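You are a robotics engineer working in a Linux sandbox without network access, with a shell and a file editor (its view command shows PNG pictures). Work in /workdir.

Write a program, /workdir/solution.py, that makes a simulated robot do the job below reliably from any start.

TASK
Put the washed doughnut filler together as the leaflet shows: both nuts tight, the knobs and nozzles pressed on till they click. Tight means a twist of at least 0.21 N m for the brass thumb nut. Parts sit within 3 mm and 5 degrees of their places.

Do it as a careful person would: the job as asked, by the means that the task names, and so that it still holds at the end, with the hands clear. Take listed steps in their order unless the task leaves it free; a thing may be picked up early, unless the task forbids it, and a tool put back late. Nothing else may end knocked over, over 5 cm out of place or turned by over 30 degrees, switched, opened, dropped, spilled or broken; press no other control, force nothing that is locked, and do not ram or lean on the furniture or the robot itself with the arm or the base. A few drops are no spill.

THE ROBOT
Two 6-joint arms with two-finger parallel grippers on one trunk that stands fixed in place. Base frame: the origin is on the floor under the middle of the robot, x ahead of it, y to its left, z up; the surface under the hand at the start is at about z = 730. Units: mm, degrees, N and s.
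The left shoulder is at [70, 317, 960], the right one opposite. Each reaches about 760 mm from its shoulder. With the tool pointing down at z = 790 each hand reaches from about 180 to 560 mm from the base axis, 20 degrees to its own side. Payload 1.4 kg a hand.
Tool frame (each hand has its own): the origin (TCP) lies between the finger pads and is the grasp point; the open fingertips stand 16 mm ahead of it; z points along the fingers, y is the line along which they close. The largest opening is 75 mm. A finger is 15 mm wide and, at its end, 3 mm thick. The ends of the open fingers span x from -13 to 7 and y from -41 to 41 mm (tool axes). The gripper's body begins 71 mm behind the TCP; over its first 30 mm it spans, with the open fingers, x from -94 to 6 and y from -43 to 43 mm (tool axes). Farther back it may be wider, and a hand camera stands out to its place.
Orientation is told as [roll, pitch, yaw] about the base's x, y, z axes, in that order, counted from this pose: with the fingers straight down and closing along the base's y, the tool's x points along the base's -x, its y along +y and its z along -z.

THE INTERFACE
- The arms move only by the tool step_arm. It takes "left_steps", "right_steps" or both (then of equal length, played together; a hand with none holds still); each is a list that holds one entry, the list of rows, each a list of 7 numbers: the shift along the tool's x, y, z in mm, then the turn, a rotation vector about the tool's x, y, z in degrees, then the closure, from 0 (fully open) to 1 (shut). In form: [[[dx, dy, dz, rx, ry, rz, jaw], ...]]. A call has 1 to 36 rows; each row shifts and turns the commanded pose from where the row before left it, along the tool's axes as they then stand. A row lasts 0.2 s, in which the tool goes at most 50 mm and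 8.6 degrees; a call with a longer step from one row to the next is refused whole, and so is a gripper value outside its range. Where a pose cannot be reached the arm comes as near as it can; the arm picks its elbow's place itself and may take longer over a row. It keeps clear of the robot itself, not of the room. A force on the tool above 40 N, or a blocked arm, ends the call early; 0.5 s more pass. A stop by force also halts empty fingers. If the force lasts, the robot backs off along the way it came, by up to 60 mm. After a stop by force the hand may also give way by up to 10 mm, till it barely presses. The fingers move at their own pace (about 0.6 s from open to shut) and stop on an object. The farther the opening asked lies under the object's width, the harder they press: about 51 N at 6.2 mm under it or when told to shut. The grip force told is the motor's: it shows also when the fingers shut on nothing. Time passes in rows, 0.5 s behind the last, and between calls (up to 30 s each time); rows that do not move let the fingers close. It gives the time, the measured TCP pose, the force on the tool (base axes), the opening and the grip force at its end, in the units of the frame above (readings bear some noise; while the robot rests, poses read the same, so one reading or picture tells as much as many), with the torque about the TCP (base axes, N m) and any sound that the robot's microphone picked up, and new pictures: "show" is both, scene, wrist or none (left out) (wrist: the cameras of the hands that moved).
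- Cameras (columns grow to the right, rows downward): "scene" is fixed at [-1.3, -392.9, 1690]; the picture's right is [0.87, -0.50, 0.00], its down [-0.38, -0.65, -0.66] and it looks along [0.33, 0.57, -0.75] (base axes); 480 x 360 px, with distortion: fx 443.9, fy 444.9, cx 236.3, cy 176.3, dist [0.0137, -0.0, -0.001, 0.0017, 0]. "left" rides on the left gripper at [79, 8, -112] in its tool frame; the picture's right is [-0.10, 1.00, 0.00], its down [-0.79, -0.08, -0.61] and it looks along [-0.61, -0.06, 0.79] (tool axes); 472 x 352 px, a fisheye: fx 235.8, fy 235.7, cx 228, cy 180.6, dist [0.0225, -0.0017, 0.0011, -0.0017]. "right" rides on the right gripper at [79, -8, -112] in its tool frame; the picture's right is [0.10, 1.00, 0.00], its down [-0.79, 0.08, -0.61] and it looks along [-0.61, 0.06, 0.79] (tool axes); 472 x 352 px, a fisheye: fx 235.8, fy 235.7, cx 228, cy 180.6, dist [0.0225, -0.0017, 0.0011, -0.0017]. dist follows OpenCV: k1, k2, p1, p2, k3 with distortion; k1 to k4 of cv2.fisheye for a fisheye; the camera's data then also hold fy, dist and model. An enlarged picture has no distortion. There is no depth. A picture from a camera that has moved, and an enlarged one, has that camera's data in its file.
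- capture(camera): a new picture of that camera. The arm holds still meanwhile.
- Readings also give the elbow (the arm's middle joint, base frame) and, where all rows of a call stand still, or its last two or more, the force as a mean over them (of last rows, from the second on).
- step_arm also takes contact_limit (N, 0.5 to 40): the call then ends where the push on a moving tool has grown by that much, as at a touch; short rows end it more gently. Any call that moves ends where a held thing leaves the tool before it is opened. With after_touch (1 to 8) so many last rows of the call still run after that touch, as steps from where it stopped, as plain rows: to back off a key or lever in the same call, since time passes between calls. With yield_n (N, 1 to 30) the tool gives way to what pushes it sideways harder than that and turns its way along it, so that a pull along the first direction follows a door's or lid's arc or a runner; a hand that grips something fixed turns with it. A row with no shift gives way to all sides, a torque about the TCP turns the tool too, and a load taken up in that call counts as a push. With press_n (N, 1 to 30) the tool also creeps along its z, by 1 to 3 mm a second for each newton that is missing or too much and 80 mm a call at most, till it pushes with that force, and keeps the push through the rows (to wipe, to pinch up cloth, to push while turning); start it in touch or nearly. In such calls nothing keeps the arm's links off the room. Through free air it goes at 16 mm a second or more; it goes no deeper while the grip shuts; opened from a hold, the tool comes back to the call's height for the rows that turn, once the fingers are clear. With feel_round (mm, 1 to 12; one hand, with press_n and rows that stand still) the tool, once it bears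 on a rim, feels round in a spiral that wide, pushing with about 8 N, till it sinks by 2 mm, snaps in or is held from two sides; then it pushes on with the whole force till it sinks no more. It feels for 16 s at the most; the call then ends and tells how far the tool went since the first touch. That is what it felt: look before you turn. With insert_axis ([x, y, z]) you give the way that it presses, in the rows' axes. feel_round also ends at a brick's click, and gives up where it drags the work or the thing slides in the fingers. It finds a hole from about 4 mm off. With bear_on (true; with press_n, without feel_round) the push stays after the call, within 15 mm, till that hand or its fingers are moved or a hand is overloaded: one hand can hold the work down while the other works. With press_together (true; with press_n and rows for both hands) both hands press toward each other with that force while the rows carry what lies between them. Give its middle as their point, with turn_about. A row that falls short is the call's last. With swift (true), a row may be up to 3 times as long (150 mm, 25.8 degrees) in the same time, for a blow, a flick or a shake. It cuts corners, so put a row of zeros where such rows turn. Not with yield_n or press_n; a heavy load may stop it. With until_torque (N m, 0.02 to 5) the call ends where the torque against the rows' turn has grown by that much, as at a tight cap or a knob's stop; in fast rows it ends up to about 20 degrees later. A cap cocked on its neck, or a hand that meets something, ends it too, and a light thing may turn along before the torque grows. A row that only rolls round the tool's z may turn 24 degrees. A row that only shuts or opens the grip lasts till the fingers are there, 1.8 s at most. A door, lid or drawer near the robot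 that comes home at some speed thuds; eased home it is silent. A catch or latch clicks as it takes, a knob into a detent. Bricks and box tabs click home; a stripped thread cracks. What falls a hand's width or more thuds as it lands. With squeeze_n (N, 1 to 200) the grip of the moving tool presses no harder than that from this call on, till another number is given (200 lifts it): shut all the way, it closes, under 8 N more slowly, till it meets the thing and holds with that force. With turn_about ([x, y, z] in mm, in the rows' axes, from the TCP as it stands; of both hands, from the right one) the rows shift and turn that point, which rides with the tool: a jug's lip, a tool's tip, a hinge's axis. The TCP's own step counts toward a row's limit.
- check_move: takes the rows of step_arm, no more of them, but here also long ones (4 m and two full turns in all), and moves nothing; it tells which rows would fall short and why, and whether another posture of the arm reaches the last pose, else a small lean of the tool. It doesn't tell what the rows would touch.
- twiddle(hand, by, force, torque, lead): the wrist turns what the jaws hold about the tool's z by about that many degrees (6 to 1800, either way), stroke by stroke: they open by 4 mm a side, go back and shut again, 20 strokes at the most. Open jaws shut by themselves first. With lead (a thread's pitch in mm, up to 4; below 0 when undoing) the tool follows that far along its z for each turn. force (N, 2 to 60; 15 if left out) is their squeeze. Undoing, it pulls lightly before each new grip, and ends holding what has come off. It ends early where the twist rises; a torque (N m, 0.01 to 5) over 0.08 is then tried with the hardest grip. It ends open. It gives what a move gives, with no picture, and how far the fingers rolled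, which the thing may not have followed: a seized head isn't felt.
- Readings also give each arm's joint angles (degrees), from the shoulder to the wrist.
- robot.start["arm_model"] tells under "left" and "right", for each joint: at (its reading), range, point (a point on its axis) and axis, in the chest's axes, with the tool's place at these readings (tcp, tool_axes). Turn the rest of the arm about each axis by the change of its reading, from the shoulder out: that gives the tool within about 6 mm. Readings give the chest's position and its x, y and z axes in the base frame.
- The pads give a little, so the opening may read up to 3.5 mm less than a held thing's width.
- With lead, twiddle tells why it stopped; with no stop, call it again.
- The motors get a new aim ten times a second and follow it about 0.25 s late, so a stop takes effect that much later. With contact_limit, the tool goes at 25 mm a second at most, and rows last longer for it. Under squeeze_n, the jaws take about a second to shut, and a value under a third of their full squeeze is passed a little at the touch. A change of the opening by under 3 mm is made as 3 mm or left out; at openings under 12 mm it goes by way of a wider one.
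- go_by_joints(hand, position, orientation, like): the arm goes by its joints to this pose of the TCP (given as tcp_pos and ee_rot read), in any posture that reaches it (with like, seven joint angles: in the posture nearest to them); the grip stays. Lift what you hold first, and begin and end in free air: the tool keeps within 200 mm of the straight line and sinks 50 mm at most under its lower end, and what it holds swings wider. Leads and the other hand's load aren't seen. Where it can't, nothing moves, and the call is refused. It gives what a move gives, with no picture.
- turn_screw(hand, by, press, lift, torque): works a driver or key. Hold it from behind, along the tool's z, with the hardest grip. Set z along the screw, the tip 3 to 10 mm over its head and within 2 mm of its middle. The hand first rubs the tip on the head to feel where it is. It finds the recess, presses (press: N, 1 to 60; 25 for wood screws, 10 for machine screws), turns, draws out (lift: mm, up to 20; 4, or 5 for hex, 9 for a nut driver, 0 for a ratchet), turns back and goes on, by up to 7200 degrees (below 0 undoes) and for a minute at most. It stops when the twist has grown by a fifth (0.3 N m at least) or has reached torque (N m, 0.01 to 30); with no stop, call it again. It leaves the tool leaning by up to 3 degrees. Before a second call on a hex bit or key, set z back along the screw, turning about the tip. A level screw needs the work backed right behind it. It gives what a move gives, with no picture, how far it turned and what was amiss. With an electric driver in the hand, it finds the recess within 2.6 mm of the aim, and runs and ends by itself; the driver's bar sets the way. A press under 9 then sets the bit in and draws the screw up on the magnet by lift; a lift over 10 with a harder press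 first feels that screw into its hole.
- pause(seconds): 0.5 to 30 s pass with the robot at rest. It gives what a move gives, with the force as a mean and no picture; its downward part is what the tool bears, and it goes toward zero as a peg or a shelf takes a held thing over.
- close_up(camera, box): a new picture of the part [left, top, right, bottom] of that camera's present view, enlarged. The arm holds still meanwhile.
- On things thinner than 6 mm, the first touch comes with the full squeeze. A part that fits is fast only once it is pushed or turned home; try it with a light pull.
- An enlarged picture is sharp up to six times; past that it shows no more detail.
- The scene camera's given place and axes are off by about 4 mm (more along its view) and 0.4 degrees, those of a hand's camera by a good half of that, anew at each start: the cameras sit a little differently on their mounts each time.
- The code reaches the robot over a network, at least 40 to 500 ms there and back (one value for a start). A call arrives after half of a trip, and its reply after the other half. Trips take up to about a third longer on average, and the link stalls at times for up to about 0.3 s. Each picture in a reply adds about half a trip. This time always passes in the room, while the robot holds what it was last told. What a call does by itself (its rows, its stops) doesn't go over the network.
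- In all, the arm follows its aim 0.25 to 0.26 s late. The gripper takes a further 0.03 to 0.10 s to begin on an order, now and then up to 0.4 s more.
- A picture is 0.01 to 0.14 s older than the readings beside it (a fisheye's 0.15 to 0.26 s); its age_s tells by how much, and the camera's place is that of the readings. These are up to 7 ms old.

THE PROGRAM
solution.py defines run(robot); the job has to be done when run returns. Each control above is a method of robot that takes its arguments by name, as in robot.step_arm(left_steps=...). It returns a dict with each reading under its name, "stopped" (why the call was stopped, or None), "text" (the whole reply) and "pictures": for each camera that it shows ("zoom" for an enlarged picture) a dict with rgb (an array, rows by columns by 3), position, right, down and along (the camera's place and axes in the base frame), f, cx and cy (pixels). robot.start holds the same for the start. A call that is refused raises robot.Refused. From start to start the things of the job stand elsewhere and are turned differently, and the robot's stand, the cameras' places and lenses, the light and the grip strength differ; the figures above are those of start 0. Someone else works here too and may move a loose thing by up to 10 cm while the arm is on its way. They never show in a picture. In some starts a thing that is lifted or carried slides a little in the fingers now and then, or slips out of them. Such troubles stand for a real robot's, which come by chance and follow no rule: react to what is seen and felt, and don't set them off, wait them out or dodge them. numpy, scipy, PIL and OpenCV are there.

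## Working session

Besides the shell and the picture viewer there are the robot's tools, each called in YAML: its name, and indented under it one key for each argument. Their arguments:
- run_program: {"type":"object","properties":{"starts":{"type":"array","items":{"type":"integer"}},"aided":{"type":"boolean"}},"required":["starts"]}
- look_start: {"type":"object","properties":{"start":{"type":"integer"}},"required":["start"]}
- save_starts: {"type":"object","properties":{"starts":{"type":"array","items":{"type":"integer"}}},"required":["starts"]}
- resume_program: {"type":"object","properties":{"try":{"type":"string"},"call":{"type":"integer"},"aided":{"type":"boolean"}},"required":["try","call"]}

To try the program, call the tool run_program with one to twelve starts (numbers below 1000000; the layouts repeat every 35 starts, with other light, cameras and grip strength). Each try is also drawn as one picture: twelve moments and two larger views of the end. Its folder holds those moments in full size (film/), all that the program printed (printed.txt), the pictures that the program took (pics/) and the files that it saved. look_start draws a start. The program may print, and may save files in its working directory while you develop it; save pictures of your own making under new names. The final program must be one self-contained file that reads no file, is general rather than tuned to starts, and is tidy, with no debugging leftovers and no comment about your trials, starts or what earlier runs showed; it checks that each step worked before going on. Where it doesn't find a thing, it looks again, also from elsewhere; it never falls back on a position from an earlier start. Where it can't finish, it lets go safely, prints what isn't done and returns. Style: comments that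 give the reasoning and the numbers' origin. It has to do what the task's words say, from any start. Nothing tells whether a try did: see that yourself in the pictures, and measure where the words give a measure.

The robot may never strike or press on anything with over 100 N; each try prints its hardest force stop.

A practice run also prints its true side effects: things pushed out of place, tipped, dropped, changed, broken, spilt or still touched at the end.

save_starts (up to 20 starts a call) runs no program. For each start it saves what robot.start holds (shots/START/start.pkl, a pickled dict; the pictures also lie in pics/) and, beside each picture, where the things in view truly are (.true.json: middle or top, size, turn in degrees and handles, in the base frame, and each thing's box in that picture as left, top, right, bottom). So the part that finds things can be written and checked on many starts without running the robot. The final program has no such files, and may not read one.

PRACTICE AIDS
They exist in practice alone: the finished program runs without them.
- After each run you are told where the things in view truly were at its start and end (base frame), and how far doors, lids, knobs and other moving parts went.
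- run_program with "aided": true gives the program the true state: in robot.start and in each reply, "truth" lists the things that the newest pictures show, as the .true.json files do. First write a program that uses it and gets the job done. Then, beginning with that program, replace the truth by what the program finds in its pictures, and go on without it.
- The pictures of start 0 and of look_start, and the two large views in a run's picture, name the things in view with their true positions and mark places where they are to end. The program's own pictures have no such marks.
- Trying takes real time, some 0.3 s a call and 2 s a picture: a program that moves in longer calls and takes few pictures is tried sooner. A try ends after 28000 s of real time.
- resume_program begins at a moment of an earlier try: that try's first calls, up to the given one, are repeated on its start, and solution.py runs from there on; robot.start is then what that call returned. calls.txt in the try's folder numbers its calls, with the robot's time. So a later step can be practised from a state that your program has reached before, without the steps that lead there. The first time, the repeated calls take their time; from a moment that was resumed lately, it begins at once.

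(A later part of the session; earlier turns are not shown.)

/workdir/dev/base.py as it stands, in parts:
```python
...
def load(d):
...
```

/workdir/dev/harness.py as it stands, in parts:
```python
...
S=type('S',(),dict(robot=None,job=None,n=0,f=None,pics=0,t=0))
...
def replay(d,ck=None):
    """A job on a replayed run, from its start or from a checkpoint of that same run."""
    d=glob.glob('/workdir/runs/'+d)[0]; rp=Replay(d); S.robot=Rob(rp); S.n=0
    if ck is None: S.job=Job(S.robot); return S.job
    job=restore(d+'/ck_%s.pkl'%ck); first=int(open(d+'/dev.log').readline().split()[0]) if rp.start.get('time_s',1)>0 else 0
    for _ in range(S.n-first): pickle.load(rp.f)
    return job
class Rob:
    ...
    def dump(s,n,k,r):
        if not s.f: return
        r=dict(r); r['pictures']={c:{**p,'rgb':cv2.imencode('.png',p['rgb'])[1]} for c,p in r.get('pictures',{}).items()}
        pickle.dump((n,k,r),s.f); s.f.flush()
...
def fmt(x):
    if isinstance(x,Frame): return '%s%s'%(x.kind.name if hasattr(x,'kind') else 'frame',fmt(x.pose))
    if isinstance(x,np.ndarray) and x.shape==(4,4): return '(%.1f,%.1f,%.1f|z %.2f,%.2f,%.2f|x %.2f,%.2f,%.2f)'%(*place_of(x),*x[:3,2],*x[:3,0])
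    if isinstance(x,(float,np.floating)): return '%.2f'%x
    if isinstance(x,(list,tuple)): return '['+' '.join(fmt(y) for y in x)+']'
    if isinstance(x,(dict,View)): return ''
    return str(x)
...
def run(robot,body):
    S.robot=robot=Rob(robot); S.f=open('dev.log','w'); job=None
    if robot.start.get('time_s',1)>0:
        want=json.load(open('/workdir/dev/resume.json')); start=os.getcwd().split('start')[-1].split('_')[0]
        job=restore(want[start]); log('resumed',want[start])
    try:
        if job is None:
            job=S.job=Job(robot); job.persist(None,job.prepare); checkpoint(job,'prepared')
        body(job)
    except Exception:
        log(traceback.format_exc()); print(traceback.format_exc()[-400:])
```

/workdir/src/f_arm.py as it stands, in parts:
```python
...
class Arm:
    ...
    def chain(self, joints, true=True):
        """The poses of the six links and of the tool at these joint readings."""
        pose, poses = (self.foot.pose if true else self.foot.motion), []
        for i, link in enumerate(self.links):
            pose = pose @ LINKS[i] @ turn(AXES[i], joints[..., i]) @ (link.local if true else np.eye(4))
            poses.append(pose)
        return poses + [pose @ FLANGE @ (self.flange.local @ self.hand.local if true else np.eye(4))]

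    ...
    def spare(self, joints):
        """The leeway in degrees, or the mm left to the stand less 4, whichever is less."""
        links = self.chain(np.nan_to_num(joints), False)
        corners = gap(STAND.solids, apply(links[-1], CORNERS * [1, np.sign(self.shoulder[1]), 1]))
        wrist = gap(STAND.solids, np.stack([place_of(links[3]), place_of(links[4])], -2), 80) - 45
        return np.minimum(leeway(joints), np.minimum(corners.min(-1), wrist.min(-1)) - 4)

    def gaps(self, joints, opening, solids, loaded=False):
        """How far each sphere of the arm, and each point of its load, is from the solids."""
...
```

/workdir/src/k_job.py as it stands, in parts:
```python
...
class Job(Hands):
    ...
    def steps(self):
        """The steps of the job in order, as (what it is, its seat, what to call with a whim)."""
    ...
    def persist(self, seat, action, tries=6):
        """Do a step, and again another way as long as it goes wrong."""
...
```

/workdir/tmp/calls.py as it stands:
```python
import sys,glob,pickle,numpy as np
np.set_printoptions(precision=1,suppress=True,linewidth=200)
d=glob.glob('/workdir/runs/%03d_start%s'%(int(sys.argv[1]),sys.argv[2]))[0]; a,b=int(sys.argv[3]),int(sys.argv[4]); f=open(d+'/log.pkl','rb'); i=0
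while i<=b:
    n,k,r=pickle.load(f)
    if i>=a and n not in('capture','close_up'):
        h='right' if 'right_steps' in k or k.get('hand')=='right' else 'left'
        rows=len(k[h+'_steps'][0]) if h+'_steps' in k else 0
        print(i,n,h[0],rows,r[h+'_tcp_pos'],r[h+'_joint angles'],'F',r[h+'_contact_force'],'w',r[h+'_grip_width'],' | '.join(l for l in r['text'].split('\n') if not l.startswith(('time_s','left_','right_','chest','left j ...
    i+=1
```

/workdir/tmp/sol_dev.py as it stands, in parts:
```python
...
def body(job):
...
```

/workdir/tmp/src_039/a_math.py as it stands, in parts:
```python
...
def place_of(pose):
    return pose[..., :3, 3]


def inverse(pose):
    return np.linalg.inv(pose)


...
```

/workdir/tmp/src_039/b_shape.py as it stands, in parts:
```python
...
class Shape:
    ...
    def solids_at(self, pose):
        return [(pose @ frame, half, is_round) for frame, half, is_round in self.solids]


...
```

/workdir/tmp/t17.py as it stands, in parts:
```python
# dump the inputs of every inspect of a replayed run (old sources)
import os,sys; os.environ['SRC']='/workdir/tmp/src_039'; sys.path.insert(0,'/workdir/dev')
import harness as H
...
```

View /workdir/runs/040_start43/film.png

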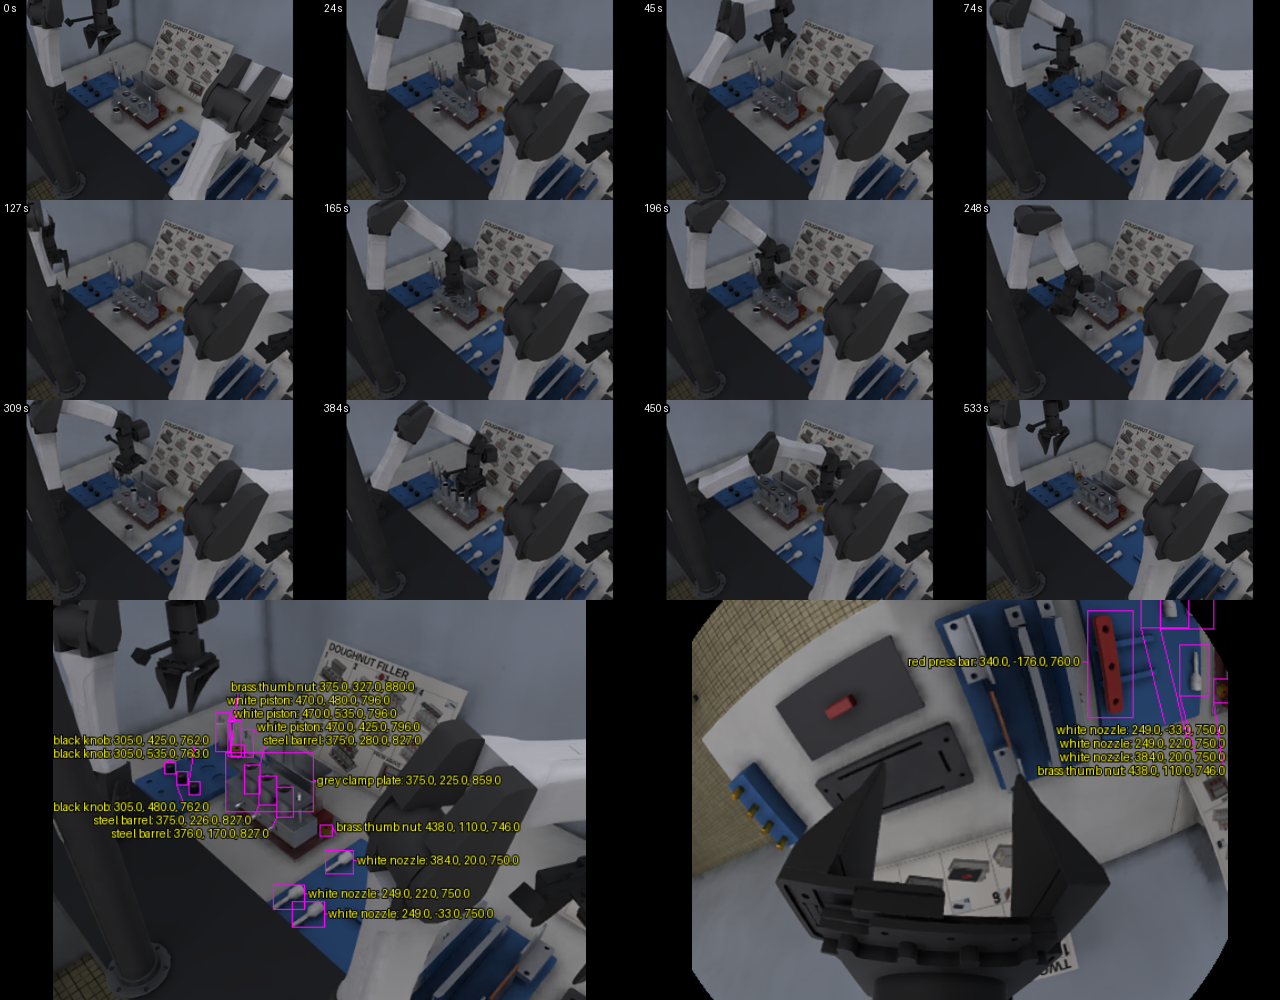

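```bash
cd /workdir; cp -r src tmp/src_040; cat > tmp/t20.py <<'EOF'
# replay a run from a checkpoint till a Mishap; print what follow wanted
import os,sys; os.environ.setdefault('SRC','/workdir/tmp/src_'+sys.argv[1][:3]); sys.path.insert(0,'/workdir/dev')
import harness as H
from harness import *
job=replay(sys.argv[1],sys.argv[2]); H.note=lambda *a:None; H.log=lambda *a:None
orig=Arm.follow; B=inverse(job.body.pose); n=[int(sys.argv[3]) if len(sys.argv)>3 else 1]
def follow(self,corners,pace,**o):
    j0=self.joints
    try: return orig(self,corners,pace,**o)
    except Mishap as m:
        print(S.n,self.side,m); print(' from',j0,'\n via',np.array(corners)[-3:],'\n got',self.joints,'bias',self.bias)
        print(' goal',fmt(B@self.chain(corners[-1])[-1]),'\n got ',fmt(B@self.hand.pose),'spare',self.spare(self.joints))
        for t in self.scene.things:
            g=self.gaps(self.joints,self.opening,t.shape.solids_at(t.pose)); i=g.argmin()
            if g[i]<12: print('  near',fmt(t)[:30],i,HAND[i] if i<len(HAND) else 'fore',g[i])
        print(' links',[place_of(B@l).round() for l in self.chain(self.joints)])
        n[0]-=1
        if not n[0]: raise SystemExit
        raise
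Arm.follow=follow
for i,(name,seat,action) in enumerate(list(job.steps())[1:]):
    if i>=getattr(job,'done',0): job.persist(seat,action)
EOF
python tmp/t20.py 040_start43 s07; ls runs/040_start48/ck*json | tail -1; ls runs/040_start74/ck*json | tail -1; ./lg 40 48 690 820
```

```text
284 left the arm did not get where it was sent
 from [ -3.71   8.68  15.12 -29.06   0.3  -72.44] 
 via [[  -7.83    9.     11.34  -29.18   -9.85  -79.95]
 [ -39.46   55.46  -52.1   -15.22  -18.65 -106.09]
 [ -37.38   69.43  -48.27   -6.15    5.59  -71.51]] 
 got [-37.35  69.01 -47.33 -12.26   5.82 -71.04] bias [-0.04 -0.27  0.16  0.1  -0.14  0.14]
 goal (78.7,-129.8,73.7|z -0.22,0.28,-0.93|x 0.34,0.92,0.20) 
 got  (94.9,-141.0,65.3|z -0.14,0.23,-0.96|x 0.32,0.93,0.17) spare 6.261283486633223
 links [array([-293.,   77.,  224.]), array([-278.,   65.,  224.]), array([-82., -83., 319.]), array([ 118., -233.,  283.]), array([ 103., -221.,  212.]), array([ 103., -221.,  212.]), array([  95., -141.,   65.])]
runs/040_start48/ck_s22.json
runs/040_start74/ck_s21.json
690 refit nozzle(284,722,755|z -0.99,0,-0.16) [0.45 0.56 0.51 0.49 0.38]
692 refit nozzle(283,721,746|z -0.99,0,-0.16) [0.48 0.48 0.45 0.24 0.51]
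692 inhand [ 0.73 0.15 -0.05 0. 1.11 0.08] 7.59
702 refit nozzle(286,721,738|z -0.99,0,-0.17) [0.08 0.42 0.38 0.43 0.38]
702 plan left False 2.56 nozzle(286,721,738|z -0.99,0,-0.17) (8,0,-14|z -0.79,0,-0.61) (345,283,780|z -1.00,-0.01,0)
705 refit nozzle(286,721,738|z -0.99,0,-0.17) [0.43 0.43 0.40 0.44 0.29]
708 refit nozzle(288,721,738|z -0.98,0,-0.17) [0.31 0.33 0.32 0.22 0.22]
708 pick nozzle(288,721,738|z -0.98,0,-0.17) (300,721,749|z 0.74,0,-0.68) [ 1.44 0.22 0.24 0.02 -0.23 -0.07] 5.87
714 gripped 20.50 22
716 call step_arm {} STOP stopped in row 27 (left hand): the held thing left the tool; the commanded pose is now the measured one 
717 MISHAP the nozzle slipped out of the fingers
717 scan 88 3 0 0
726 inspect nozzle [0.48 0.47 0.48 0.09] (277,285,739|z -0.99,-0.01,-0.16)
726 plan left True 9.11 nozzle(436,124,751|z -1.00,-0.02,0) (11,0,-21|z -1.00,0,0) (281,717,738|z -0.99,0,-0.17)
730 refit nozzle(436,125,751|z -1.00,-0.02,0.01) [0.48 0.48 0.47 0.12 0.49]
730 pick nozzle(436,125,751|z -1.00,-0.02,0.01) (457,125,762|z -0.01,0,-1.00) [ 0.33 0.07 -0.14 -0. 0.21 -0.09] 4.19
733 gripped 21.10 22
738 refit nozzle(281,719,753|z -0.99,0.01,-0.15) [0.57 0.55 0.57 0.59 0.40]
740 refit nozzle(280,717,745|z -0.99,0,-0.15) [0.48 0.48 0.47 0.50 0.23]
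740 inhand [-0.67 0.06 -0.24 -0. 1.42 -0.03] 7.23
750 refit nozzle(283,716,738|z -0.99,0.03,-0.17) [0.41 0.39 0.40 0.43 0.30]
750 plan left False 4.56 nozzle(283,716,738|z -0.99,0.03,-0.17) (4,0,-14|z -0.77,0,-0.64) (345,283,780|z -1.00,-0.01,0)
753 refit nozzle(283,716,738|z -0.98,0.03,-0.17) [0.42 0.42 0.41 0.25 0.10]
756 refit nozzle(285,716,738|z -0.98,0.03,-0.17) [0.29 0.32 0.29 0.24 0.13]
756 pick nozzle(285,716,738|z -0.98,0.03,-0.17) (298,716,745|z 0.77,-0.02,-0.64) [ 1.42 -0.09 0.24 -0. -0.2 -0.08] 2.25
760 gripped 20.80 22
764 refit nozzle(310,282,781|z -1.00,-0.01,0.01) [0.29 0.34 0.38 0.29 0.15]
766 refit nozzle(322,284,781|z -1.00,-0.01,0) [0.35 0.31 0.26 0.37 0.27]
766 inhand [ 1.16 0.18 -1.93 0.11 0.75 0.13] 5.20
768 tap [0. 0. 0.] [ 0.08 -0.38 18.4 ] [ 0.21 0.69 11.88] [-1.60 0.70 -0.20]
769 slide 2 [0.1 0.63 9.38] 0.82 [-9.10 0.20 9.30]
770 slide 6 [0.91 0.7 4.04] 0.22 [-9.40 -0.20 7.10]
771 slide 6 [0.91 0.15 4.13] 0.25 [-10.90 1.00 5.80]
776 refit nozzle(337,283,781|z -1.00,-0.01,0.02) [0.43 0.44 0.39 0.46 0.34]
776 half on [1.43 0.27 7.9 ] 1.04
776 prod [0.04 0.04] (297,277,785|z 0.16,0,-0.99)
782 touch [ 3.73 -0.39 1.18]
783 call step_arm heard: snap F=[-5, -0, 0.6] T=[-0.04, -0.05, -0.01] w=0.0
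783 thrust 13 1 (305,279,787|z 0.18,0,-0.98)
787 refit nozzle(344,283,781|z -1.00,-0.01,0.01) [0.44 0.41 0.45 0.32 0.42]
787 placed [ 1.05 -0.36 1.11] 0.43
787 STEP 22 put on a nozzle
787 plan left True 8.05 nozzle(277,284,738|z -0.99,0,-0.17) (11,0,-21|z -1.00,0,0.04) (281,717,738|z -0.99,0,-0.17)
791 refit nozzle(278,284,738|z -0.99,0,-0.17) [0.42 0.42 0.26 0.35 0.40]
791 pick nozzle(278,284,738|z -0.99,0,-0.17) (297,284,753|z 0.12,0,-0.99) [ 1.02 0.18 -0.4 -0. 0.04 0.15] 7.07
795 call step_arm the left forearm leant on something, up to 5 N F=[-0, 0, 2.0] T=[-0.06, -0.03, 0.0] w=36.9
796 call step_arm the left forearm leant on something, up to 18 N F=[-15, -0, 13.9] T=[0.11, -2.28, 0.13] w=37.2
798 call step_arm the left forearm leant on something, up to 17 N F=[-15, 0, 14.7] T=[-0.09, -2.43, 0.19] w=36.9
800 call step_arm the left forearm leant on something, up to 6 N F=[1, 0, 0.2] T=[-0.02, -0.02, -0.02] w=36.9
802 MISHAP the arm did not get where it was sent
802 plan left True 9.25 nozzle(278,284,738|z -0.99,0,-0.17) (11,0,-21|z -1.00,0,0.04) (281,717,738|z -0.99,0,-0.17)
806 refit nozzle(278,284,737|z -0.99,0,-0.17) [0.42 0.42 0.34 0.28 0.39]
806 pick nozzle(278,284,737|z -0.99,0,-0.17) (298,284,752|z 0.12,0,-0.99) [ 0.27 -0.23 -0.38 -0. 0.02 -0.09] 6.70
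807 call step_arm the left forearm leant on something, up to 4 N F=[-1, 0, 1.8] T=[-0.01, 0.04, 0.02] w=36.9
808 call step_arm the left forearm leant on something, up to 5 N F=[-1, 0, 1.4] T=[-0.02, -0.09, 0.01] w=36.9
809 call step_arm the left forearm leant on something, up to 6 N F=[-3, 0, 1.9] T=[-0.02, -0.06, -0.01] w=36.9
810 call step_arm the left forearm leant on something, up to 18 N F=[-15, -0, 13.7] T=[0.12, -2.16, 0.11] w=37.2
812 call step_arm the left forearm leant on something, up to 18 N F=[-14, -0, 14.2] T=[0.12, -2.29, 0.11] w=37.2
814 call step_arm the left forearm leant on something, up to 8 N F=[-0, -1, 1.1] T=[-0.01, -0.12, 0.03] w=36.9
815 call step_arm the left forearm leant on something, up to 5 N F=[-0.28, -0.39, 0.23] T=[0.03, -0.02, -0.02] w=45.0
816 MISHAP the arm did not get where it was sent
816 plan left True 12.03 nozzle(278,284,737|z -0.99,0,-0.17) (8,0,-19|z -1.00,0,0.04) (281,717,738|z -0.99,0,-0.17)
820 refit nozzle(279,284,737|z -0.99,0,-0.17) [0.39 0.38 0.34 0.07 0.37]
820 pick nozzle(279,284,737|z -0.99,0,-0.17) (296,284,748|z 0.12,0,-0.99) [ 0.1 0.03 -0.2 -0. -0.06 0.05] 2.78
```

```bash
cd /workdir; python tmp/t20.py 040_start48 s21; python tmp/t20.py 040_start74 s21 3; python - <<'EOF'
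import pickle
f=open('/workdir/runs/040_start43/log.pkl','rb')
for i in range(284):
    n,k,r=pickle.load(f)
    if i==0:
        for j in r['arm_model']['left']['joints'] if 'joints' in r['arm_model']['left'] else r['arm_model']['left'].items(): print(j)
    if i in (281,): print(r['text'])
EOF
```

```text
799 left the arm did not get where it was sent
 from [ -3.79  14.92  48.17 -72.99  -1.36   6.01] 
 via [[ -3.82  17.85  48.68 -75.95  -1.37   6.06]
 [ -3.86  20.91  49.01 -78.87  -1.37   6.11]] 
 got [ -3.94  15.15  49.26 -76.96  -1.45   6.59] bias [-0.01  0.21  0.17  0.46  0.02 -0.1 ]
 goal (-118.8,1.8,23.3|z 0.12,-0.00,-0.99|x -0.99,0.01,-0.12) 
 got  (-109.7,0.1,45.5|z 0.19,-0.01,-0.98|x -0.98,0.00,-0.19) spare 25.309537876939597
  near plate(416.9,284.5,859.3|z -0.0 92 [-94.  43. -71.   3.   0.] 2.46548631871525
 links [array([-357.,   20.,  225.]), array([-337.,   18.,  225.]), array([-268.,   13.,  480.]), array([-107.,    1.,  287.]), array([-94.,   1., 214.]), array([-94.,   1., 214.]), array([-110.,    0.,   45.])]
956 left the arm did not get where it was sent
 from [ -63.11   42.16    4.03  -27.63    6.74 -110.46] 
 via [[ -63.26   21.07    5.19  -24.58   -0.44 -108.94]
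 [  36.04    8.65   55.78  -16.03  -70.58  100.06]
 [  37.76   57.7    33.93  -19.91  -46.37  106.76]] 
 got [ 36.7   54.53  35.1  -14.52 -46.19 106.66] bias [ 0.08 -0.42  1.5  -1.18  0.02  0.01]
 goal (-107.3,66.4,53.6|z -0.00,-0.97,-0.26|x 1.00,-0.00,0.00) 
 got  (-110.9,60.0,75.4|z -0.03,-0.97,-0.22|x 1.00,-0.02,-0.05) spare 6.464721633449898
  near nozzle(284.8,267.3,802.4|z -1. 9 [-10.96  -1.89  10.5    1.89  -1.  ] -0.41061486152263704
 links [array([-335.,   79.,  229.]), array([-319.,   91.,  229.]), array([-148.,  222.,  381.]), array([-96., 262., 138.]), array([-152.,  219.,  113.]), array([-152.,  220.,  113.]), array([-111.,   60.,   75.])]
959 left stopped in row 22 (left hand): the arm was blocked (forearm on something outside); the commanded pose is now the measured one
 from [ 36.7   54.53  35.1  -14.52 -46.19 106.66] 
 via [[  34.56   36.43   39.82   -9.56  -57.9   116.  ]
 [ -62.7     8.09   18.6   -20.86    4.73  -98.12]
 [ -65.76   53.84  -15.28  -20.12    6.8  -107.4 ]] 
 got [  2.94  26.67  34.45 -13.37 -31.9   25.64] bias [ 0.08 -0.42  1.5  -1.18  0.02  0.01]
 goal (-106.9,-276.3,48.2|z -0.04,0.26,-0.97|x 0.99,0.14,-0.00) 
 got  (-179.6,-20.0,165.6|z -0.52,-0.60,-0.60|x -0.45,-0.40,0.79) spare 7.3702709611816015
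  near nozzle(207.0,191.6,889.6|z 0.4 9 [-10.96  -1.89  10.5    1.89  -1.  ] -0.4106148615226184
 links [array([-335.,   79.,  229.]), array([-315.,   81.,  229.]), array([-196.,   87.,  464.]), array([-23.,  99., 281.]), array([-74.,  96., 227.]), array([-74.,  96., 227.]), array([-180.,  -20.,  166.])]
984 left stopped in row 34 (left hand): the arm was blocked (forearm on something outside); the commanded pose is now the measured one
 from [-10.08  15.32  56.15 -66.31  12.29 -82.85] 
 via [[ -8.82   2.95  41.37 -40.39   4.2  -80.73]
 [ 38.54  38.79  35.12 -13.41 -46.5  105.65]
 [ 37.77  57.74  33.84 -19.78 -46.43 106.72]] 
 got [ 37.97  53.49  34.51 -18.6  -46.57 106.4 ] bias [ 0.03 -0.03  0.03 -0.33  0.04 -0.  ]
 goal (-107.1,66.5,53.8|z 0.00,-0.97,-0.26|x 1.00,0.00,0.00) 
 got  (-101.0,71.8,69.0|z 0.02,-0.96,-0.28|x 1.00,0.00,0.04) spare 7.598003136297621
  near nozzle(296.0,280.7,795.9|z -1. 7 [-3.92  1.89 10.5   1.89  1.  ] -0.5999984571776293
 links [array([-335.,   79.,  229.]), array([-320.,   91.,  229.]), array([-154.,  224.,  385.]), array([-97., 269., 144.]), array([-150.,  228.,  112.]), array([-149.,  228.,  113.]), array([-101.,   72.,   69.])]
('at', [-17.36, 7.65, 0.0, 88.14, 82.63, 90.37, -18.11])
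('range', [[-148.0, 173.0], [-88.0, 118.0], [0.0, 0.0], [2.0, 175.0], [-88.0, 88.0], [2.0, 178.0], [-118.0, 118.0]])
('point', [[60.0, 300.0, -40.9], [79.1, 305.9, 0.0], [79.1, 305.9, 0.0], [112.7, 316.4, 261.6], [351.1, 390.9, 296.6], [390.7, 403.4, 223.7], [353.9, 392.1, 187.3]])
('axis', [[0.0, 0.0, -1.0], [-0.2983, 0.9545, 0.0], [0.0, 0.0, 0.0], [-0.2983, 0.9545, 0.0], [-0.2983, 0.9545, 0.0], [0.9541, 0.2982, 0.0276], [-0.0244, -0.0144, 0.9996]])
('slides', [False, False, False, False, False, False, False])
('tcp', [313.1, 394.6, 55.3])
('tool_axes', [[-0.9996, 0.0132, -0.0242], [0.0128, 0.9998, 0.0147], [0.0244, 0.0144, -0.9996]])
time_s: 486.3
left_tcp_pos: [456.1, 70.5, 788.2]
left_ee_rot: [-9.3, 8.9, -110.1]
left_contact_force: [-1.9, 2.1, -0.2]
left_wrist_torque: [-0.18, -0.19, 0.0]
left_grip_width: 42.7
left_finger_force: 0.2
left_joint angles: [37.4, 68.8, 0.0, 43.9, 78.9, 95.6, -71.4]
left_elbow: [271.9, 137.8, 1054.9]
right_tcp_pos: [295.6, -411.1, 1003.0]
right_ee_rot: [0.1, -0.3, -25.3]
right_contact_force: [0.4, -0.7, 0.1]
right_wrist_torque: [-0.01, 0.01, 0.0]
right_grip_width: 75.0
right_finger_force: 0.0
right_joint angles: [-25.3, 7.0, 0.0, 91.9, 80.8, 89.9, 0.0]
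right_elbow: [106.9, -322.0, 1221.9]
left joints allow a turn about the tool's z of: [40.0, -10.0]
chest position: [-0.1, -0.0, 960.0]
chest axes: [[1.0, 0.0, 0.0], [0.0, 1.0, 0.0], [0.0, 0.0, 1.0]]
```

View /workdir/runs/040_start48/film.png

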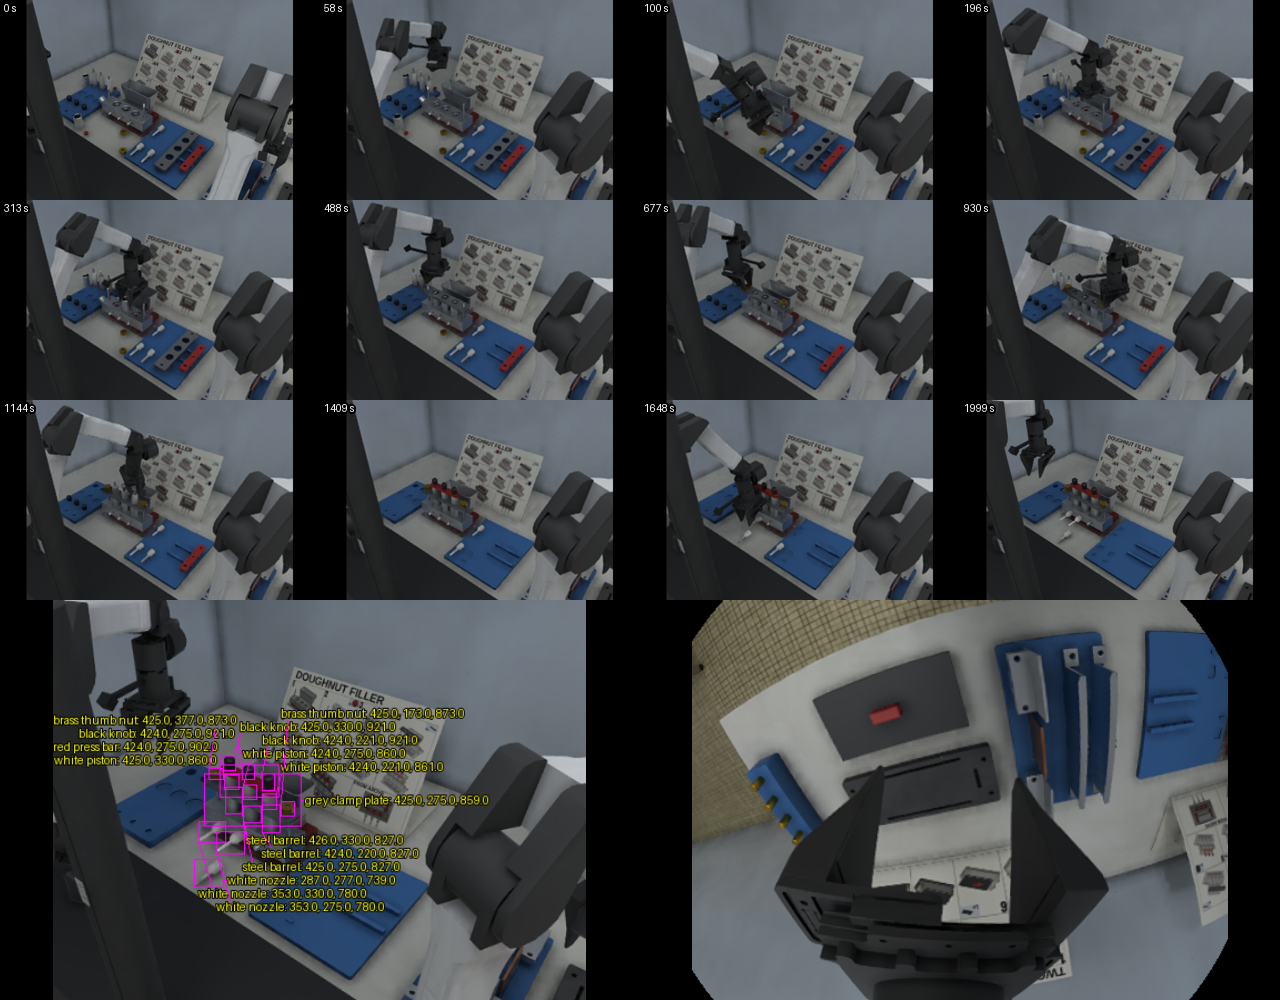

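```bash
cd /workdir; cat > solution.py <<'EOF'
import cv2
def run(robot):
    print(robot.start['text'][:900])
    r=robot.capture(camera='scene')
    p=r['pictures']['scene']
    import numpy as np
    t=np.array(r['left_tcp_pos'])+[0,0,70]-p['position']
    u=np.array([t@p['right'],t@p['down']])/(t@p['along'])*p['f']+[p['cx'],p['cy']]
    u=np.clip(u,71,[409,289])
    robot.close_up(camera='scene',box=[int(u[0]-70),int(u[1]-70),int(u[0]+70),int(u[1]+70)])
    robot.capture(camera='left')
EOF
grep -n -e '^79[4-7]' runs/040_start48/calls.txt | cut -c1-200;  grep -e '^98[23]' -e '^95[3-8]' runs/040_start74/calls.txt | cut -c1-200; python tmp/calls.py 40 74 952 960;  python tmp/calls.py 40 48 792 799
```

```text
794:794 1606.6 s step_arm
795:795 1608.4 s step_arm
796:796 1610.6 s step_arm
797:797 1611.7 s go_by_joints
953 1690.1 s step_arm
954 1691.0 s go_by_joints
955 1692.7 s step_arm
956 1693.6 s go_by_joints
957 1702.3 s step_arm
958 1707.4 s step_arm
982 1759.9 s step_arm
983 1767.2 s step_arm
952 step_arm l 36 [271.5, 266.8, 812.8] [-36.1, 54.1, 0.0, 125.6, 73.4, 42.2, 106.9] F [0.1, -0.8, 5.3] w 6.6 the left forearm leant on something, up to 17 N
953 step_arm l 1 [271.5, 266.8, 812.9] [-36.1, 54.1, 0.0, 125.6, 73.4, 42.1, 106.9] F [-0.8, -0.5, 5.2] w 6.6 the left forearm leant on something, up to 17 N
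954 go_by_joints l 0 [271.1, 265.6, 814.4] [-35.9, 54.1, 0.0, 125.7, 73.8, 42.0, 106.8] F [0.4, -0.1, -2.1] w 6.6 the left forearm leant on something, up to 17 N
955 step_arm l 5 [266.7, 268.7, 814.0] [-36.9, 54.5, 0.0, 125.2, 74.8, 43.8, 106.9] F [2.2, -1.7, 4.6] w 6.6 the left forearm leant on something, up to 24 N
956 go_by_joints l 0 [266.6, 267.9, 815.6] [-36.7, 54.5, 0.0, 125.0, 75.5, 43.8, 106.7] F [1.0, 0.7, -1.7] w 6.6 the left forearm leant on something, up to 20 N
957 step_arm l 36 [240.5, 188.9, 905.4] [-10.0, 28.6, 0.0, 126.3, 76.6, 47.6, 62.2] F [3.3, 1.5, -1.6] w 6.6 
958 step_arm l 36 [195.9, 202.8, 901.8] [-2.9, 26.8, 0.0, 124.3, 76.7, 58.2, 25.6] F [-1.9, 0.3, -0.5] w 6.6 the left forearm leant on something, up to 43 N | hardest press of base, trunk or arm so far: 43 N | stops so far: 1 | stopped in row 22 (left hand): the arm was blocked (forearm on something outside)
959 go_by_joints l 0 [196.0, 202.8, 901.8] [-2.9, 26.7, 0.0, 124.4, 76.7, 58.2, 25.6] F [-0.4, 0.3, -1.1] w 6.6 hardest press of base, trunk or arm so far: 43 N | stops so far: 1
960 step_arm l 35 [268.4, 343.2, 764.2] [9.7, 19.2, 0.0, 145.3, 22.0, 102.2, -81.5] F [0.2, -0.4, 1.1] w 6.6 hardest press of base, trunk or arm so far: 43 N | stops so far: 1
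792 step_arm l 6 [309.9, 274.5, 779.1] [3.8, 14.8, 0.0, 138.5, 16.4, 88.6, 6.2] F [-1.6, 0.0, 0.9] w 36.9 
793 step_arm l 4 [310.0, 274.9, 779.2] [3.7, 14.8, 0.0, 138.5, 16.4, 88.6, 6.2] F [-0.8, 0.0, 1.0] w 36.9 
794 step_arm l 4 [310.0, 274.9, 779.2] [3.7, 14.8, 0.0, 138.5, 16.4, 88.6, 6.2] F [-0.9, 0.2, 1.1] w 36.9 
795 step_arm l 4 [309.4, 274.9, 779.7] [3.8, 14.9, 0.0, 138.2, 17.0, 88.6, 6.0] F [-0.6, 0.8, 2.0] w 36.9 the left forearm leant on something, up to 5 N
796 step_arm l 7 [314.3, 274.1, 772.1] [3.8, 16.4, 0.0, 138.7, 13.8, 88.6, 6.4] F [-15.1, -0.2, 13.9] w 37.2 the left forearm leant on something, up to 18 N
797 go_by_joints l 0 [316.2, 273.8, 777.0] [3.7, 15.3, 0.0, 138.6, 14.3, 88.4, 6.6] F [-1.9, 1.1, 0.7] w 36.9 the left forearm leant on something, up to 19 N
798 step_arm l 6 [315.0, 273.7, 771.5] [3.9, 16.3, 0.0, 139.2, 12.8, 88.6, 6.5] F [-15.3, 0.9, 14.7] w 36.9 the left forearm leant on something, up to 17 N
799 go_by_joints l 0 [317.2, 273.0, 775.9] [3.9, 15.2, 0.0, 139.2, 13.1, 88.6, 6.6] F [-1.0, 0.9, 1.5] w 36.9 the left forearm leant on something, up to 20 N
```

resume_program:
  try: "040_start48"
  call: 796

```text
start 48: the program crashed; ended at 1611 s after 1 calls; force stops 0; side effects: filler knob2 is still touched; filler plate is still touched; picture: runs/041_start48/film.png
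truly, at the start (base frame, mm): red valve ball middle [577.0, 500.0, 739.0], turned -162.0 degrees; steel barrel middle [437.0, 427.0, 760.0], turned -29.0 degrees; white piston middle [520.0, 585.0, 796.0], turned -90.0 degrees; red valve ball middle [258.0, 352.0, 739.0], turned 122.0 degrees; steel barrel middle [516.0, 651.0, 760.0], turned -159.0 degrees; white piston middle [520.0, 530.0, 796.0], turned -90.0 degrees; steel barrel middle [273.0, 415.0, 760.0], turned 79.0 degrees; white piston middle [520.0, 475.0, 796.0], turned -90.0 degrees; grey clamp plate middle [402.0, -13.0, 760.0], turned 0.0 degrees; red press bar middle [402.0, -81.0, 760.0], turned 0.0 degrees; black knob middle [355.0, 585.0, 763.0], turned -90.0 degrees; white nozzle middle [308.0, 61.0, 750.0], turned -90.0 degrees; black knob middle [355.0, 530.0, 762.0], turned -90.0 degrees; white nozzle middle [308.0, 116.0, 750.0], turned -90.0 degrees; black knob middle [355.0, 475.0, 762.0], turned -90.0 degrees; white nozzle middle [443.0, 116.0, 750.0], turned -90.0 degrees
truly, at the end (base frame, mm): steel barrel middle [426.0, 330.0, 827.0], turned -137.0 degrees; white piston middle [425.0, 220.0, 861.0], turned -31.0 degrees; red valve ball middle [425.0, 276.0, 786.0], turned 118.0 degrees; steel barrel middle [424.0, 220.0, 827.0], turned -159.0 degrees; white piston middle [426.0, 330.0, 861.0], turned 90.0 degrees; steel barrel middle [425.0, 275.0, 827.0], turned 154.0 degrees; white piston middle [425.0, 274.0, 861.0], turned 0.0 degrees; grey clamp plate middle [425.0, 275.0, 859.0], turned 90.0 degrees; red press bar middle [426.0, 275.0, 902.0], turned -91.0 degrees; black knob middle [425.0, 220.0, 921.0], turned -15.0 degrees; white nozzle middle [287.0, 277.0, 739.0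], turned -88.0 degrees; black knob middle [427.0, 274.0, 921.0], turned 0.0 degrees; white nozzle middle [308.0, 116.0, 750.0], turned -90.0 degrees; black knob middle [426.0, 330.0, 921.0], turned 0.0 degrees; white nozzle middle [353.0, 275.0, 780.0], turned -90.0 degrees; brass thumb nut middle [425.0, 173.0, 873.0], turned 56.0 degrees
time_s: 1610.6
left_tcp_pos: [314.3, 274.1, 772.2]
left_ee_rot: [-2.6, -10.9, 2.7]
left_contact_force: [-15.1, 0.6, 14.4]
left_wrist_torque: [0.12, -2.28, 0.14]
left_grip_width: 37.2
left_finger_force: 0.1
left_joint angles: [3.8, 16.4, 0.0, 138.7, 13.8, 88.6, 6.4]
left_elbow: [154.0, 294.2, 1213.0]
right_tcp_pos: [294.7, -410.6, 1002.8]
right_ee_rot: [0.0, -0.3, -25.0]
right_contact_force: [-0.5, 0.0, 0.1]
right_wrist_torque: [-0.01, 0.01, 0.02]
right_grip_width: 75.0
right_finger_force: 0.2
right_joint angles: [-25.2, 6.7, 0.0, 92.2, 80.8, 90.0, -0.2]
right_elbow: [106.1, -322.0, 1222.1]
left joints allow a turn about the tool's z of: [130.0, -120.0]
the left forearm leant on something, up to 18 N
chest position: [-0.7, -0.2, 960.0]
chest axes: [[1.0, 0.0, 0.0009], [0.0, 1.0, 0.0002], [-0.0009, -0.0002, 1.0]]
Traceback (most recent call last):
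  File "solution.py", line 7, in run
    t=np.array(r['left_tcp_pos'])+[0,0,70]-p['position']
               ~^^^^^^^^^^^^^^^^
KeyError: 'left_tcp_pos'
```

resume_program:
  try: "040_start74"
  call: 953

```text
start 74: the program crashed; ended at 1690 s after 1 calls; force stops 0; side effects: filler nozzle2 is still touched; filler board is still touched; picture: runs/042_start74/film.png
truly, at the start (base frame, mm): red valve ball middle [497.0, 622.0, 739.0], turned 110.0 degrees; steel barrel middle [540.0, 481.0, 760.0], turned 145.0 degrees; white piston middle [482.0, 545.0, 796.0], turned -92.0 degrees; red valve ball middle [304.0, 204.0, 739.0], turned 5.0 degrees; steel barrel middle [557.0, 354.0, 760.0], turned 45.0 degrees; white piston middle [481.0, 490.0, 796.0], turned -92.0 degrees; red valve ball middle [324.0, 617.0, 739.0], turned 177.0 degrees; steel barrel middle [232.0, 350.0, 760.0], turned 117.0 degrees; white piston middle [479.0, 435.0, 796.0], turned -92.0 degrees; grey clamp plate middle [372.0, -106.0, 760.0], turned 8.0 degrees; red press bar middle [382.0, -173.0, 760.0], turned 8.0 degrees; black knob middle [317.0, 550.0, 763.0], turned -92.0 degrees; white nozzle middle [269.0, -46.0, 750.0], turned -82.0 degrees; black knob middle [316.0, 495.0, 762.0], turned -92.0 degrees; white nozzle middle [261.0, 8.0, 750.0], turned -82.0 degrees; black knob middle [314.0, 440.0, 762.0], turned -92.0 degrees
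truly, at the end (base frame, mm): steel barrel middle [375.0, 225.0, 827.0], turned -158.0 degrees; white piston middle [375.0, 170.0, 861.0], turned -150.0 degrees; red valve ball middle [374.0, 170.0, 786.0], turned 168.0 degrees; steel barrel middle [375.0, 280.0, 827.0], turned 0.0 degrees; white piston middle [375.0, 281.0, 860.0], turned -76.0 degrees; red valve ball middle [375.0, 225.0, 786.0], turned 61.0 degrees; steel barrel middle [375.0, 170.0, 827.0], turned 32.0 degrees; white piston middle [374.0, 225.0, 860.0], turned -60.0 degrees; grey clamp plate middle [374.0, 225.0, 859.0], turned -90.0 degrees; red press bar middle [374.0, 225.0, 902.0], turned -90.0 degrees; black knob middle [375.0, 281.0, 921.0], turned -45.0 degrees; white nozzle middle [283.0, 277.0, 739.0], turned -91.0 degrees; black knob middle [375.0, 170.0, 921.0], turned -60.0 degrees; white nozzle middle [271.0, 268.0, 802.0], turned 31.0 degrees; black knob middle [374.0, 225.0, 921.0], turned -45.0 degrees; white nozzle middle [303.0, 225.0, 780.0], turned -90.0 degrees
time_s: 1690.1
left_tcp_pos: [271.5, 266.9, 813.0]
left_ee_rot: [78.7, -4.1, 176.1]
left_contact_force: [-0.5, -1.4, 4.8]
left_mean force: [-0.7, -1.05, 5.3]
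left_wrist_torque: [-0.15, 0.16, 0.01]
left_grip_width: 6.6
left_finger_force: 49.7
left_joint angles: [-36.1, 54.1, 0.0, 125.6, 73.4, 42.1, 106.9]
left_elbow: [249.1, 438.0, 1115.1]
right_tcp_pos: [293.1, -409.8, 1001.8]
right_ee_rot: [-0.3, -0.3, -25.3]
right_contact_force: [0.4, -0.1, -0.2]
right_mean force: [-0.05, -0.15, 0.14]
right_wrist_torque: [-0.01, 0.02, 0.03]
right_grip_width: 75.0
right_finger_force: 0.0
right_joint angles: [-25.0, 6.3, 0.0, 93.0, 80.5, 90.3, 0.2]
right_elbow: [103.9, -320.9, 1221.9]
left joints allow a turn about the tool's z of: [230.0, -10.0]
the left forearm leant on something, up to 17 N
chest position: [-0.0, -0.0, 960.0]
chest axes: [[1.0, 0.0, 0.0001], [0.0, 1.0, 0.0003], [-0.0001, -0.0003, 1.0]
Traceback (most recent call last):
  File "solution.py", line 7, in run
    t=np.array(r['left_tcp_pos'])+[0,0,70]-p['position']
               ~^^^^^^^^^^^^^^^^
KeyError: 'left_tcp_pos'
```

```bash
cd /workdir; cat > solution.py <<'EOF'
import cv2,pickle
import numpy as np
def run(robot):
    r=robot.capture(camera='scene')
    p=r['pictures']['scene']
    t=np.array(robot.start['left_tcp_pos'])+[0,0,110]-p['position']
    u=np.array([t@p['right'],t@p['down']])/(t@p['along'])*p['f']+[p['cx'],p['cy']]
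    u=np.clip(u,81,[399,279])
    z=robot.close_up(camera='scene',box=[int(u[0]-80),int(u[1]-80),int(u[0]+80),int(u[1]+80)])
    pickle.dump((robot.start,z),open('z.pkl','wb'))
    if robot.start['time_s']<1000:
        for row in ([0,0,0,3,0,0,.4],[0,0,0,-3,0,0,.4],[0,20,0,-6,0,0,.4],[0,-20,0,6,0,0,.4]):
            print(row,robot.check_move(left_steps=[[row]])['text'])
        for i in range(4):
            r=robot.pause(seconds=1); print(r['left_tcp_pos'],r['left_joint angles'],r['left_contact_force'])
EOF
python - <<'EOF'
import pickle,numpy as np
np.set_printoptions(precision=1,suppress=True)
f=open('/workdir/runs/040_start43/log.pkl','rb')
for i in range(285):
    n,k,r=pickle.load(f)
    if i in (282,283,284): print(k if i!=283 else np.array(k['left_steps'][0]), r['time_s'])
EOF
```

```text
{'hand': 'left', 'position': [456.1, 70.5, 788.2], 'orientation': [-9.3, 8.9, -110.1]} 487.1
[[ 1.  -2.6 -0.5  0.7  0.2  0.   0.4]
 [ 2.1 -5.1 -1.   1.4  0.5  0.   0.4]
 [ 2.1 -5.2 -1.   1.4  0.5  0.   0.4]
 [ 1.1 -2.6 -0.5  0.7  0.2  0.   0.4]
 [ 0.   0.   0.   0.  -0.   0.   0.4]] 488.8
{'hand': 'left', 'position': [460.9, 66.4, 790.6], 'orientation': [-8.0, 8.6, -109.6]} 489.6
```

resume_program:
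  try: "040_start48"
  call: 796

```text
start 48: the program ran to its end; ended at 1612 s after 2 calls; force stops 0; side effects: filler knob2 is still touched; filler plate is still touched; picture: runs/043_start48/film.png
truly, at the start (base frame, mm): red valve ball middle [577.0, 500.0, 739.0], turned -162.0 degrees; steel barrel middle [437.0, 427.0, 760.0], turned -29.0 degrees; white piston middle [520.0, 585.0, 796.0], turned -90.0 degrees; red valve ball middle [258.0, 352.0, 739.0], turned 122.0 degrees; steel barrel middle [516.0, 651.0, 760.0], turned -159.0 degrees; white piston middle [520.0, 530.0, 796.0], turned -90.0 degrees; steel barrel middle [273.0, 415.0, 760.0], turned 79.0 degrees; white piston middle [520.0, 475.0, 796.0], turned -90.0 degrees; grey clamp plate middle [402.0, -13.0, 760.0], turned 0.0 degrees; red press bar middle [402.0, -81.0, 760.0], turned 0.0 degrees; black knob middle [355.0, 585.0, 763.0], turned -90.0 degrees; white nozzle middle [308.0, 61.0, 750.0], turned -90.0 degrees; black knob middle [355.0, 530.0, 762.0], turned -90.0 degrees; white nozzle middle [308.0, 116.0, 750.0], turned -90.0 degrees; black knob middle [355.0, 475.0, 762.0], turned -90.0 degrees; white nozzle middle [443.0, 116.0, 750.0], turned -90.0 degrees
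truly, at the end (base frame, mm): white piston middle [425.0, 220.0, 861.0], turned -31.0 degrees; steel barrel middle [424.0, 220.0, 827.0], turned -159.0 degrees; white piston middle [426.0, 330.0, 861.0], turned 90.0 degrees; steel barrel middle [425.0, 275.0, 827.0], turned 154.0 degrees; white piston middle [425.0, 274.0, 861.0], turned 0.0 degrees; grey clamp plate middle [425.0, 275.0, 859.0], turned 90.0 degrees; red press bar middle [426.0, 275.0, 902.0], turned -91.0 degrees; black knob middle [425.0, 220.0, 921.0], turned -15.0 degrees; white nozzle middle [287.0, 277.0, 739.0], turned -88.0 degrees; black knob middle [427.0, 274.0, 921.0], turned 0.0 degrees; white nozzle middle [308.0, 116.0, 750.0], turned -90.0 degrees; black knob middle [426.0, 330.0, 921.0], turned 0.0 degrees; white nozzle middle [353.0, 275.0, 780.0], turned -90.0 degrees; brass thumb nut middle [425.0, 173.0, 873.0], turned 56.0 degrees; brass thumb nut middle [425.0, 377.0, 873.0], turned -59.0 degrees; short mould end middle [311.0, -318.0, 775.0], turned 0.0 degrees
```

resume_program:
  try: "040_start43"
  call: 281

```text
start 43: the program ran to its end; ended at 493 s after 10 calls; force stops 0; side effects: none; picture: runs/044_start43/film.png
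truly, at the start (base frame, mm): red valve ball middle [351.0, 617.0, 739.0], turned 5.0 degrees; steel barrel middle [176.0, 563.0, 760.0], turned 98.0 degrees; white piston middle [470.0, 535.0, 796.0], turned -90.0 degrees; red valve ball middle [219.0, 338.0, 739.0], turned 30.0 degrees; steel barrel middle [536.0, 360.0, 760.0], turned -101.0 degrees; white piston middle [470.0, 480.0, 796.0], turned -90.0 degrees; red valve ball middle [181.0, 515.0, 739.0], turned 127.0 degrees; steel barrel middle [287.0, 239.0, 760.0], turned 30.0 degrees; white piston middle [470.0, 425.0, 796.0], turned -90.0 degrees; grey clamp plate middle [341.0, -108.0, 760.0], turned -1.0 degrees; red press bar middle [340.0, -176.0, 760.0], turned -1.0 degrees; black knob middle [305.0, 535.0, 763.0], turned -90.0 degrees; white nozzle middle [249.0, -33.0, 750.0], turned -91.0 degrees; black knob middle [305.0, 480.0, 762.0], turned -90.0 degrees; white nozzle middle [249.0, 22.0, 750.0], turned -91.0 degrees; black knob middle [305.0, 425.0, 762.0], turned -90.0 degrees
truly, at the end (base frame, mm): red valve ball middle [374.0, 224.0, 786.0], turned -92.0 degrees; steel barrel middle [375.0, 226.0, 827.0], turned 98.0 degrees; white piston middle [470.0, 535.0, 796.0], turned -90.0 degrees; red valve ball middle [374.0, 170.0, 786.0], turned -2.0 degrees; steel barrel middle [376.0, 170.0, 827.0], turned -40.0 degrees; white piston middle [470.0, 480.0, 796.0], turned -90.0 degrees; red valve ball middle [375.0, 280.0, 786.0], turned 97.0 degrees; steel barrel middle [375.0, 280.0, 827.0], turned 26.0 degrees; white piston middle [470.0, 425.0, 796.0], turned -90.0 degrees; grey clamp plate middle [375.0, 225.0, 859.0], turned 90.0 degrees; red press bar middle [340.0, -176.0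, 760.0], turned -1.0 degrees; black knob middle [305.0, 535.0, 763.0], turned -90.0 degrees; white nozzle middle [249.0, -33.0, 750.0], turned -91.0 degrees; black knob middle [305.0, 480.0, 762.0], turned -90.0 degrees; white nozzle middle [249.0, 22.0, 750.0], turned -91.0 degrees; black knob middle [305.0, 425.0, 762.0], turned -90.0 degrees
[0, 0, 0, 3, 0, 0, 0.4] every row is in reach
[0, 0, 0, -3, 0, 0, 0.4] every row is in reach
[0, 20, 0, -6, 0, 0, 0.4] every row is in reach
[0, -20, 0, 6, 0, 0, 0.4] left hand would fall short: row 1 (row 1: joint 4 at its end (1 is at the shoulder); short by 4.0 mm and 2.0 degrees; no clear posture reaches the last pose from here; it does with the tool turned by [6.0, -13.0, -5.0] degrees about the base axes)
[456.2, 70.2, 788.2] [37.4, 68.8, 0.0, 43.9, 78.9, 95.6, -71.4] [-2.4, 1.3, -0.8]
[456.2, 70.2, 788.2] [37.4, 68.8, 0.0, 43.9, 78.9, 95.6, -71.4] [-2.4, 1.7, -2.1]
[456.3, 70.2, 788.2] [37.4, 68.8, 0.0, 43.9, 78.9, 95.6, -71.4] [-1.1, 0.6, -0.4]
[456.3, 70.2, 788.2] [37.4, 68.8, 0.0, 43.9, 78.9, 95.6, -71.4] [-1.9, 1.9, -1.1]
```

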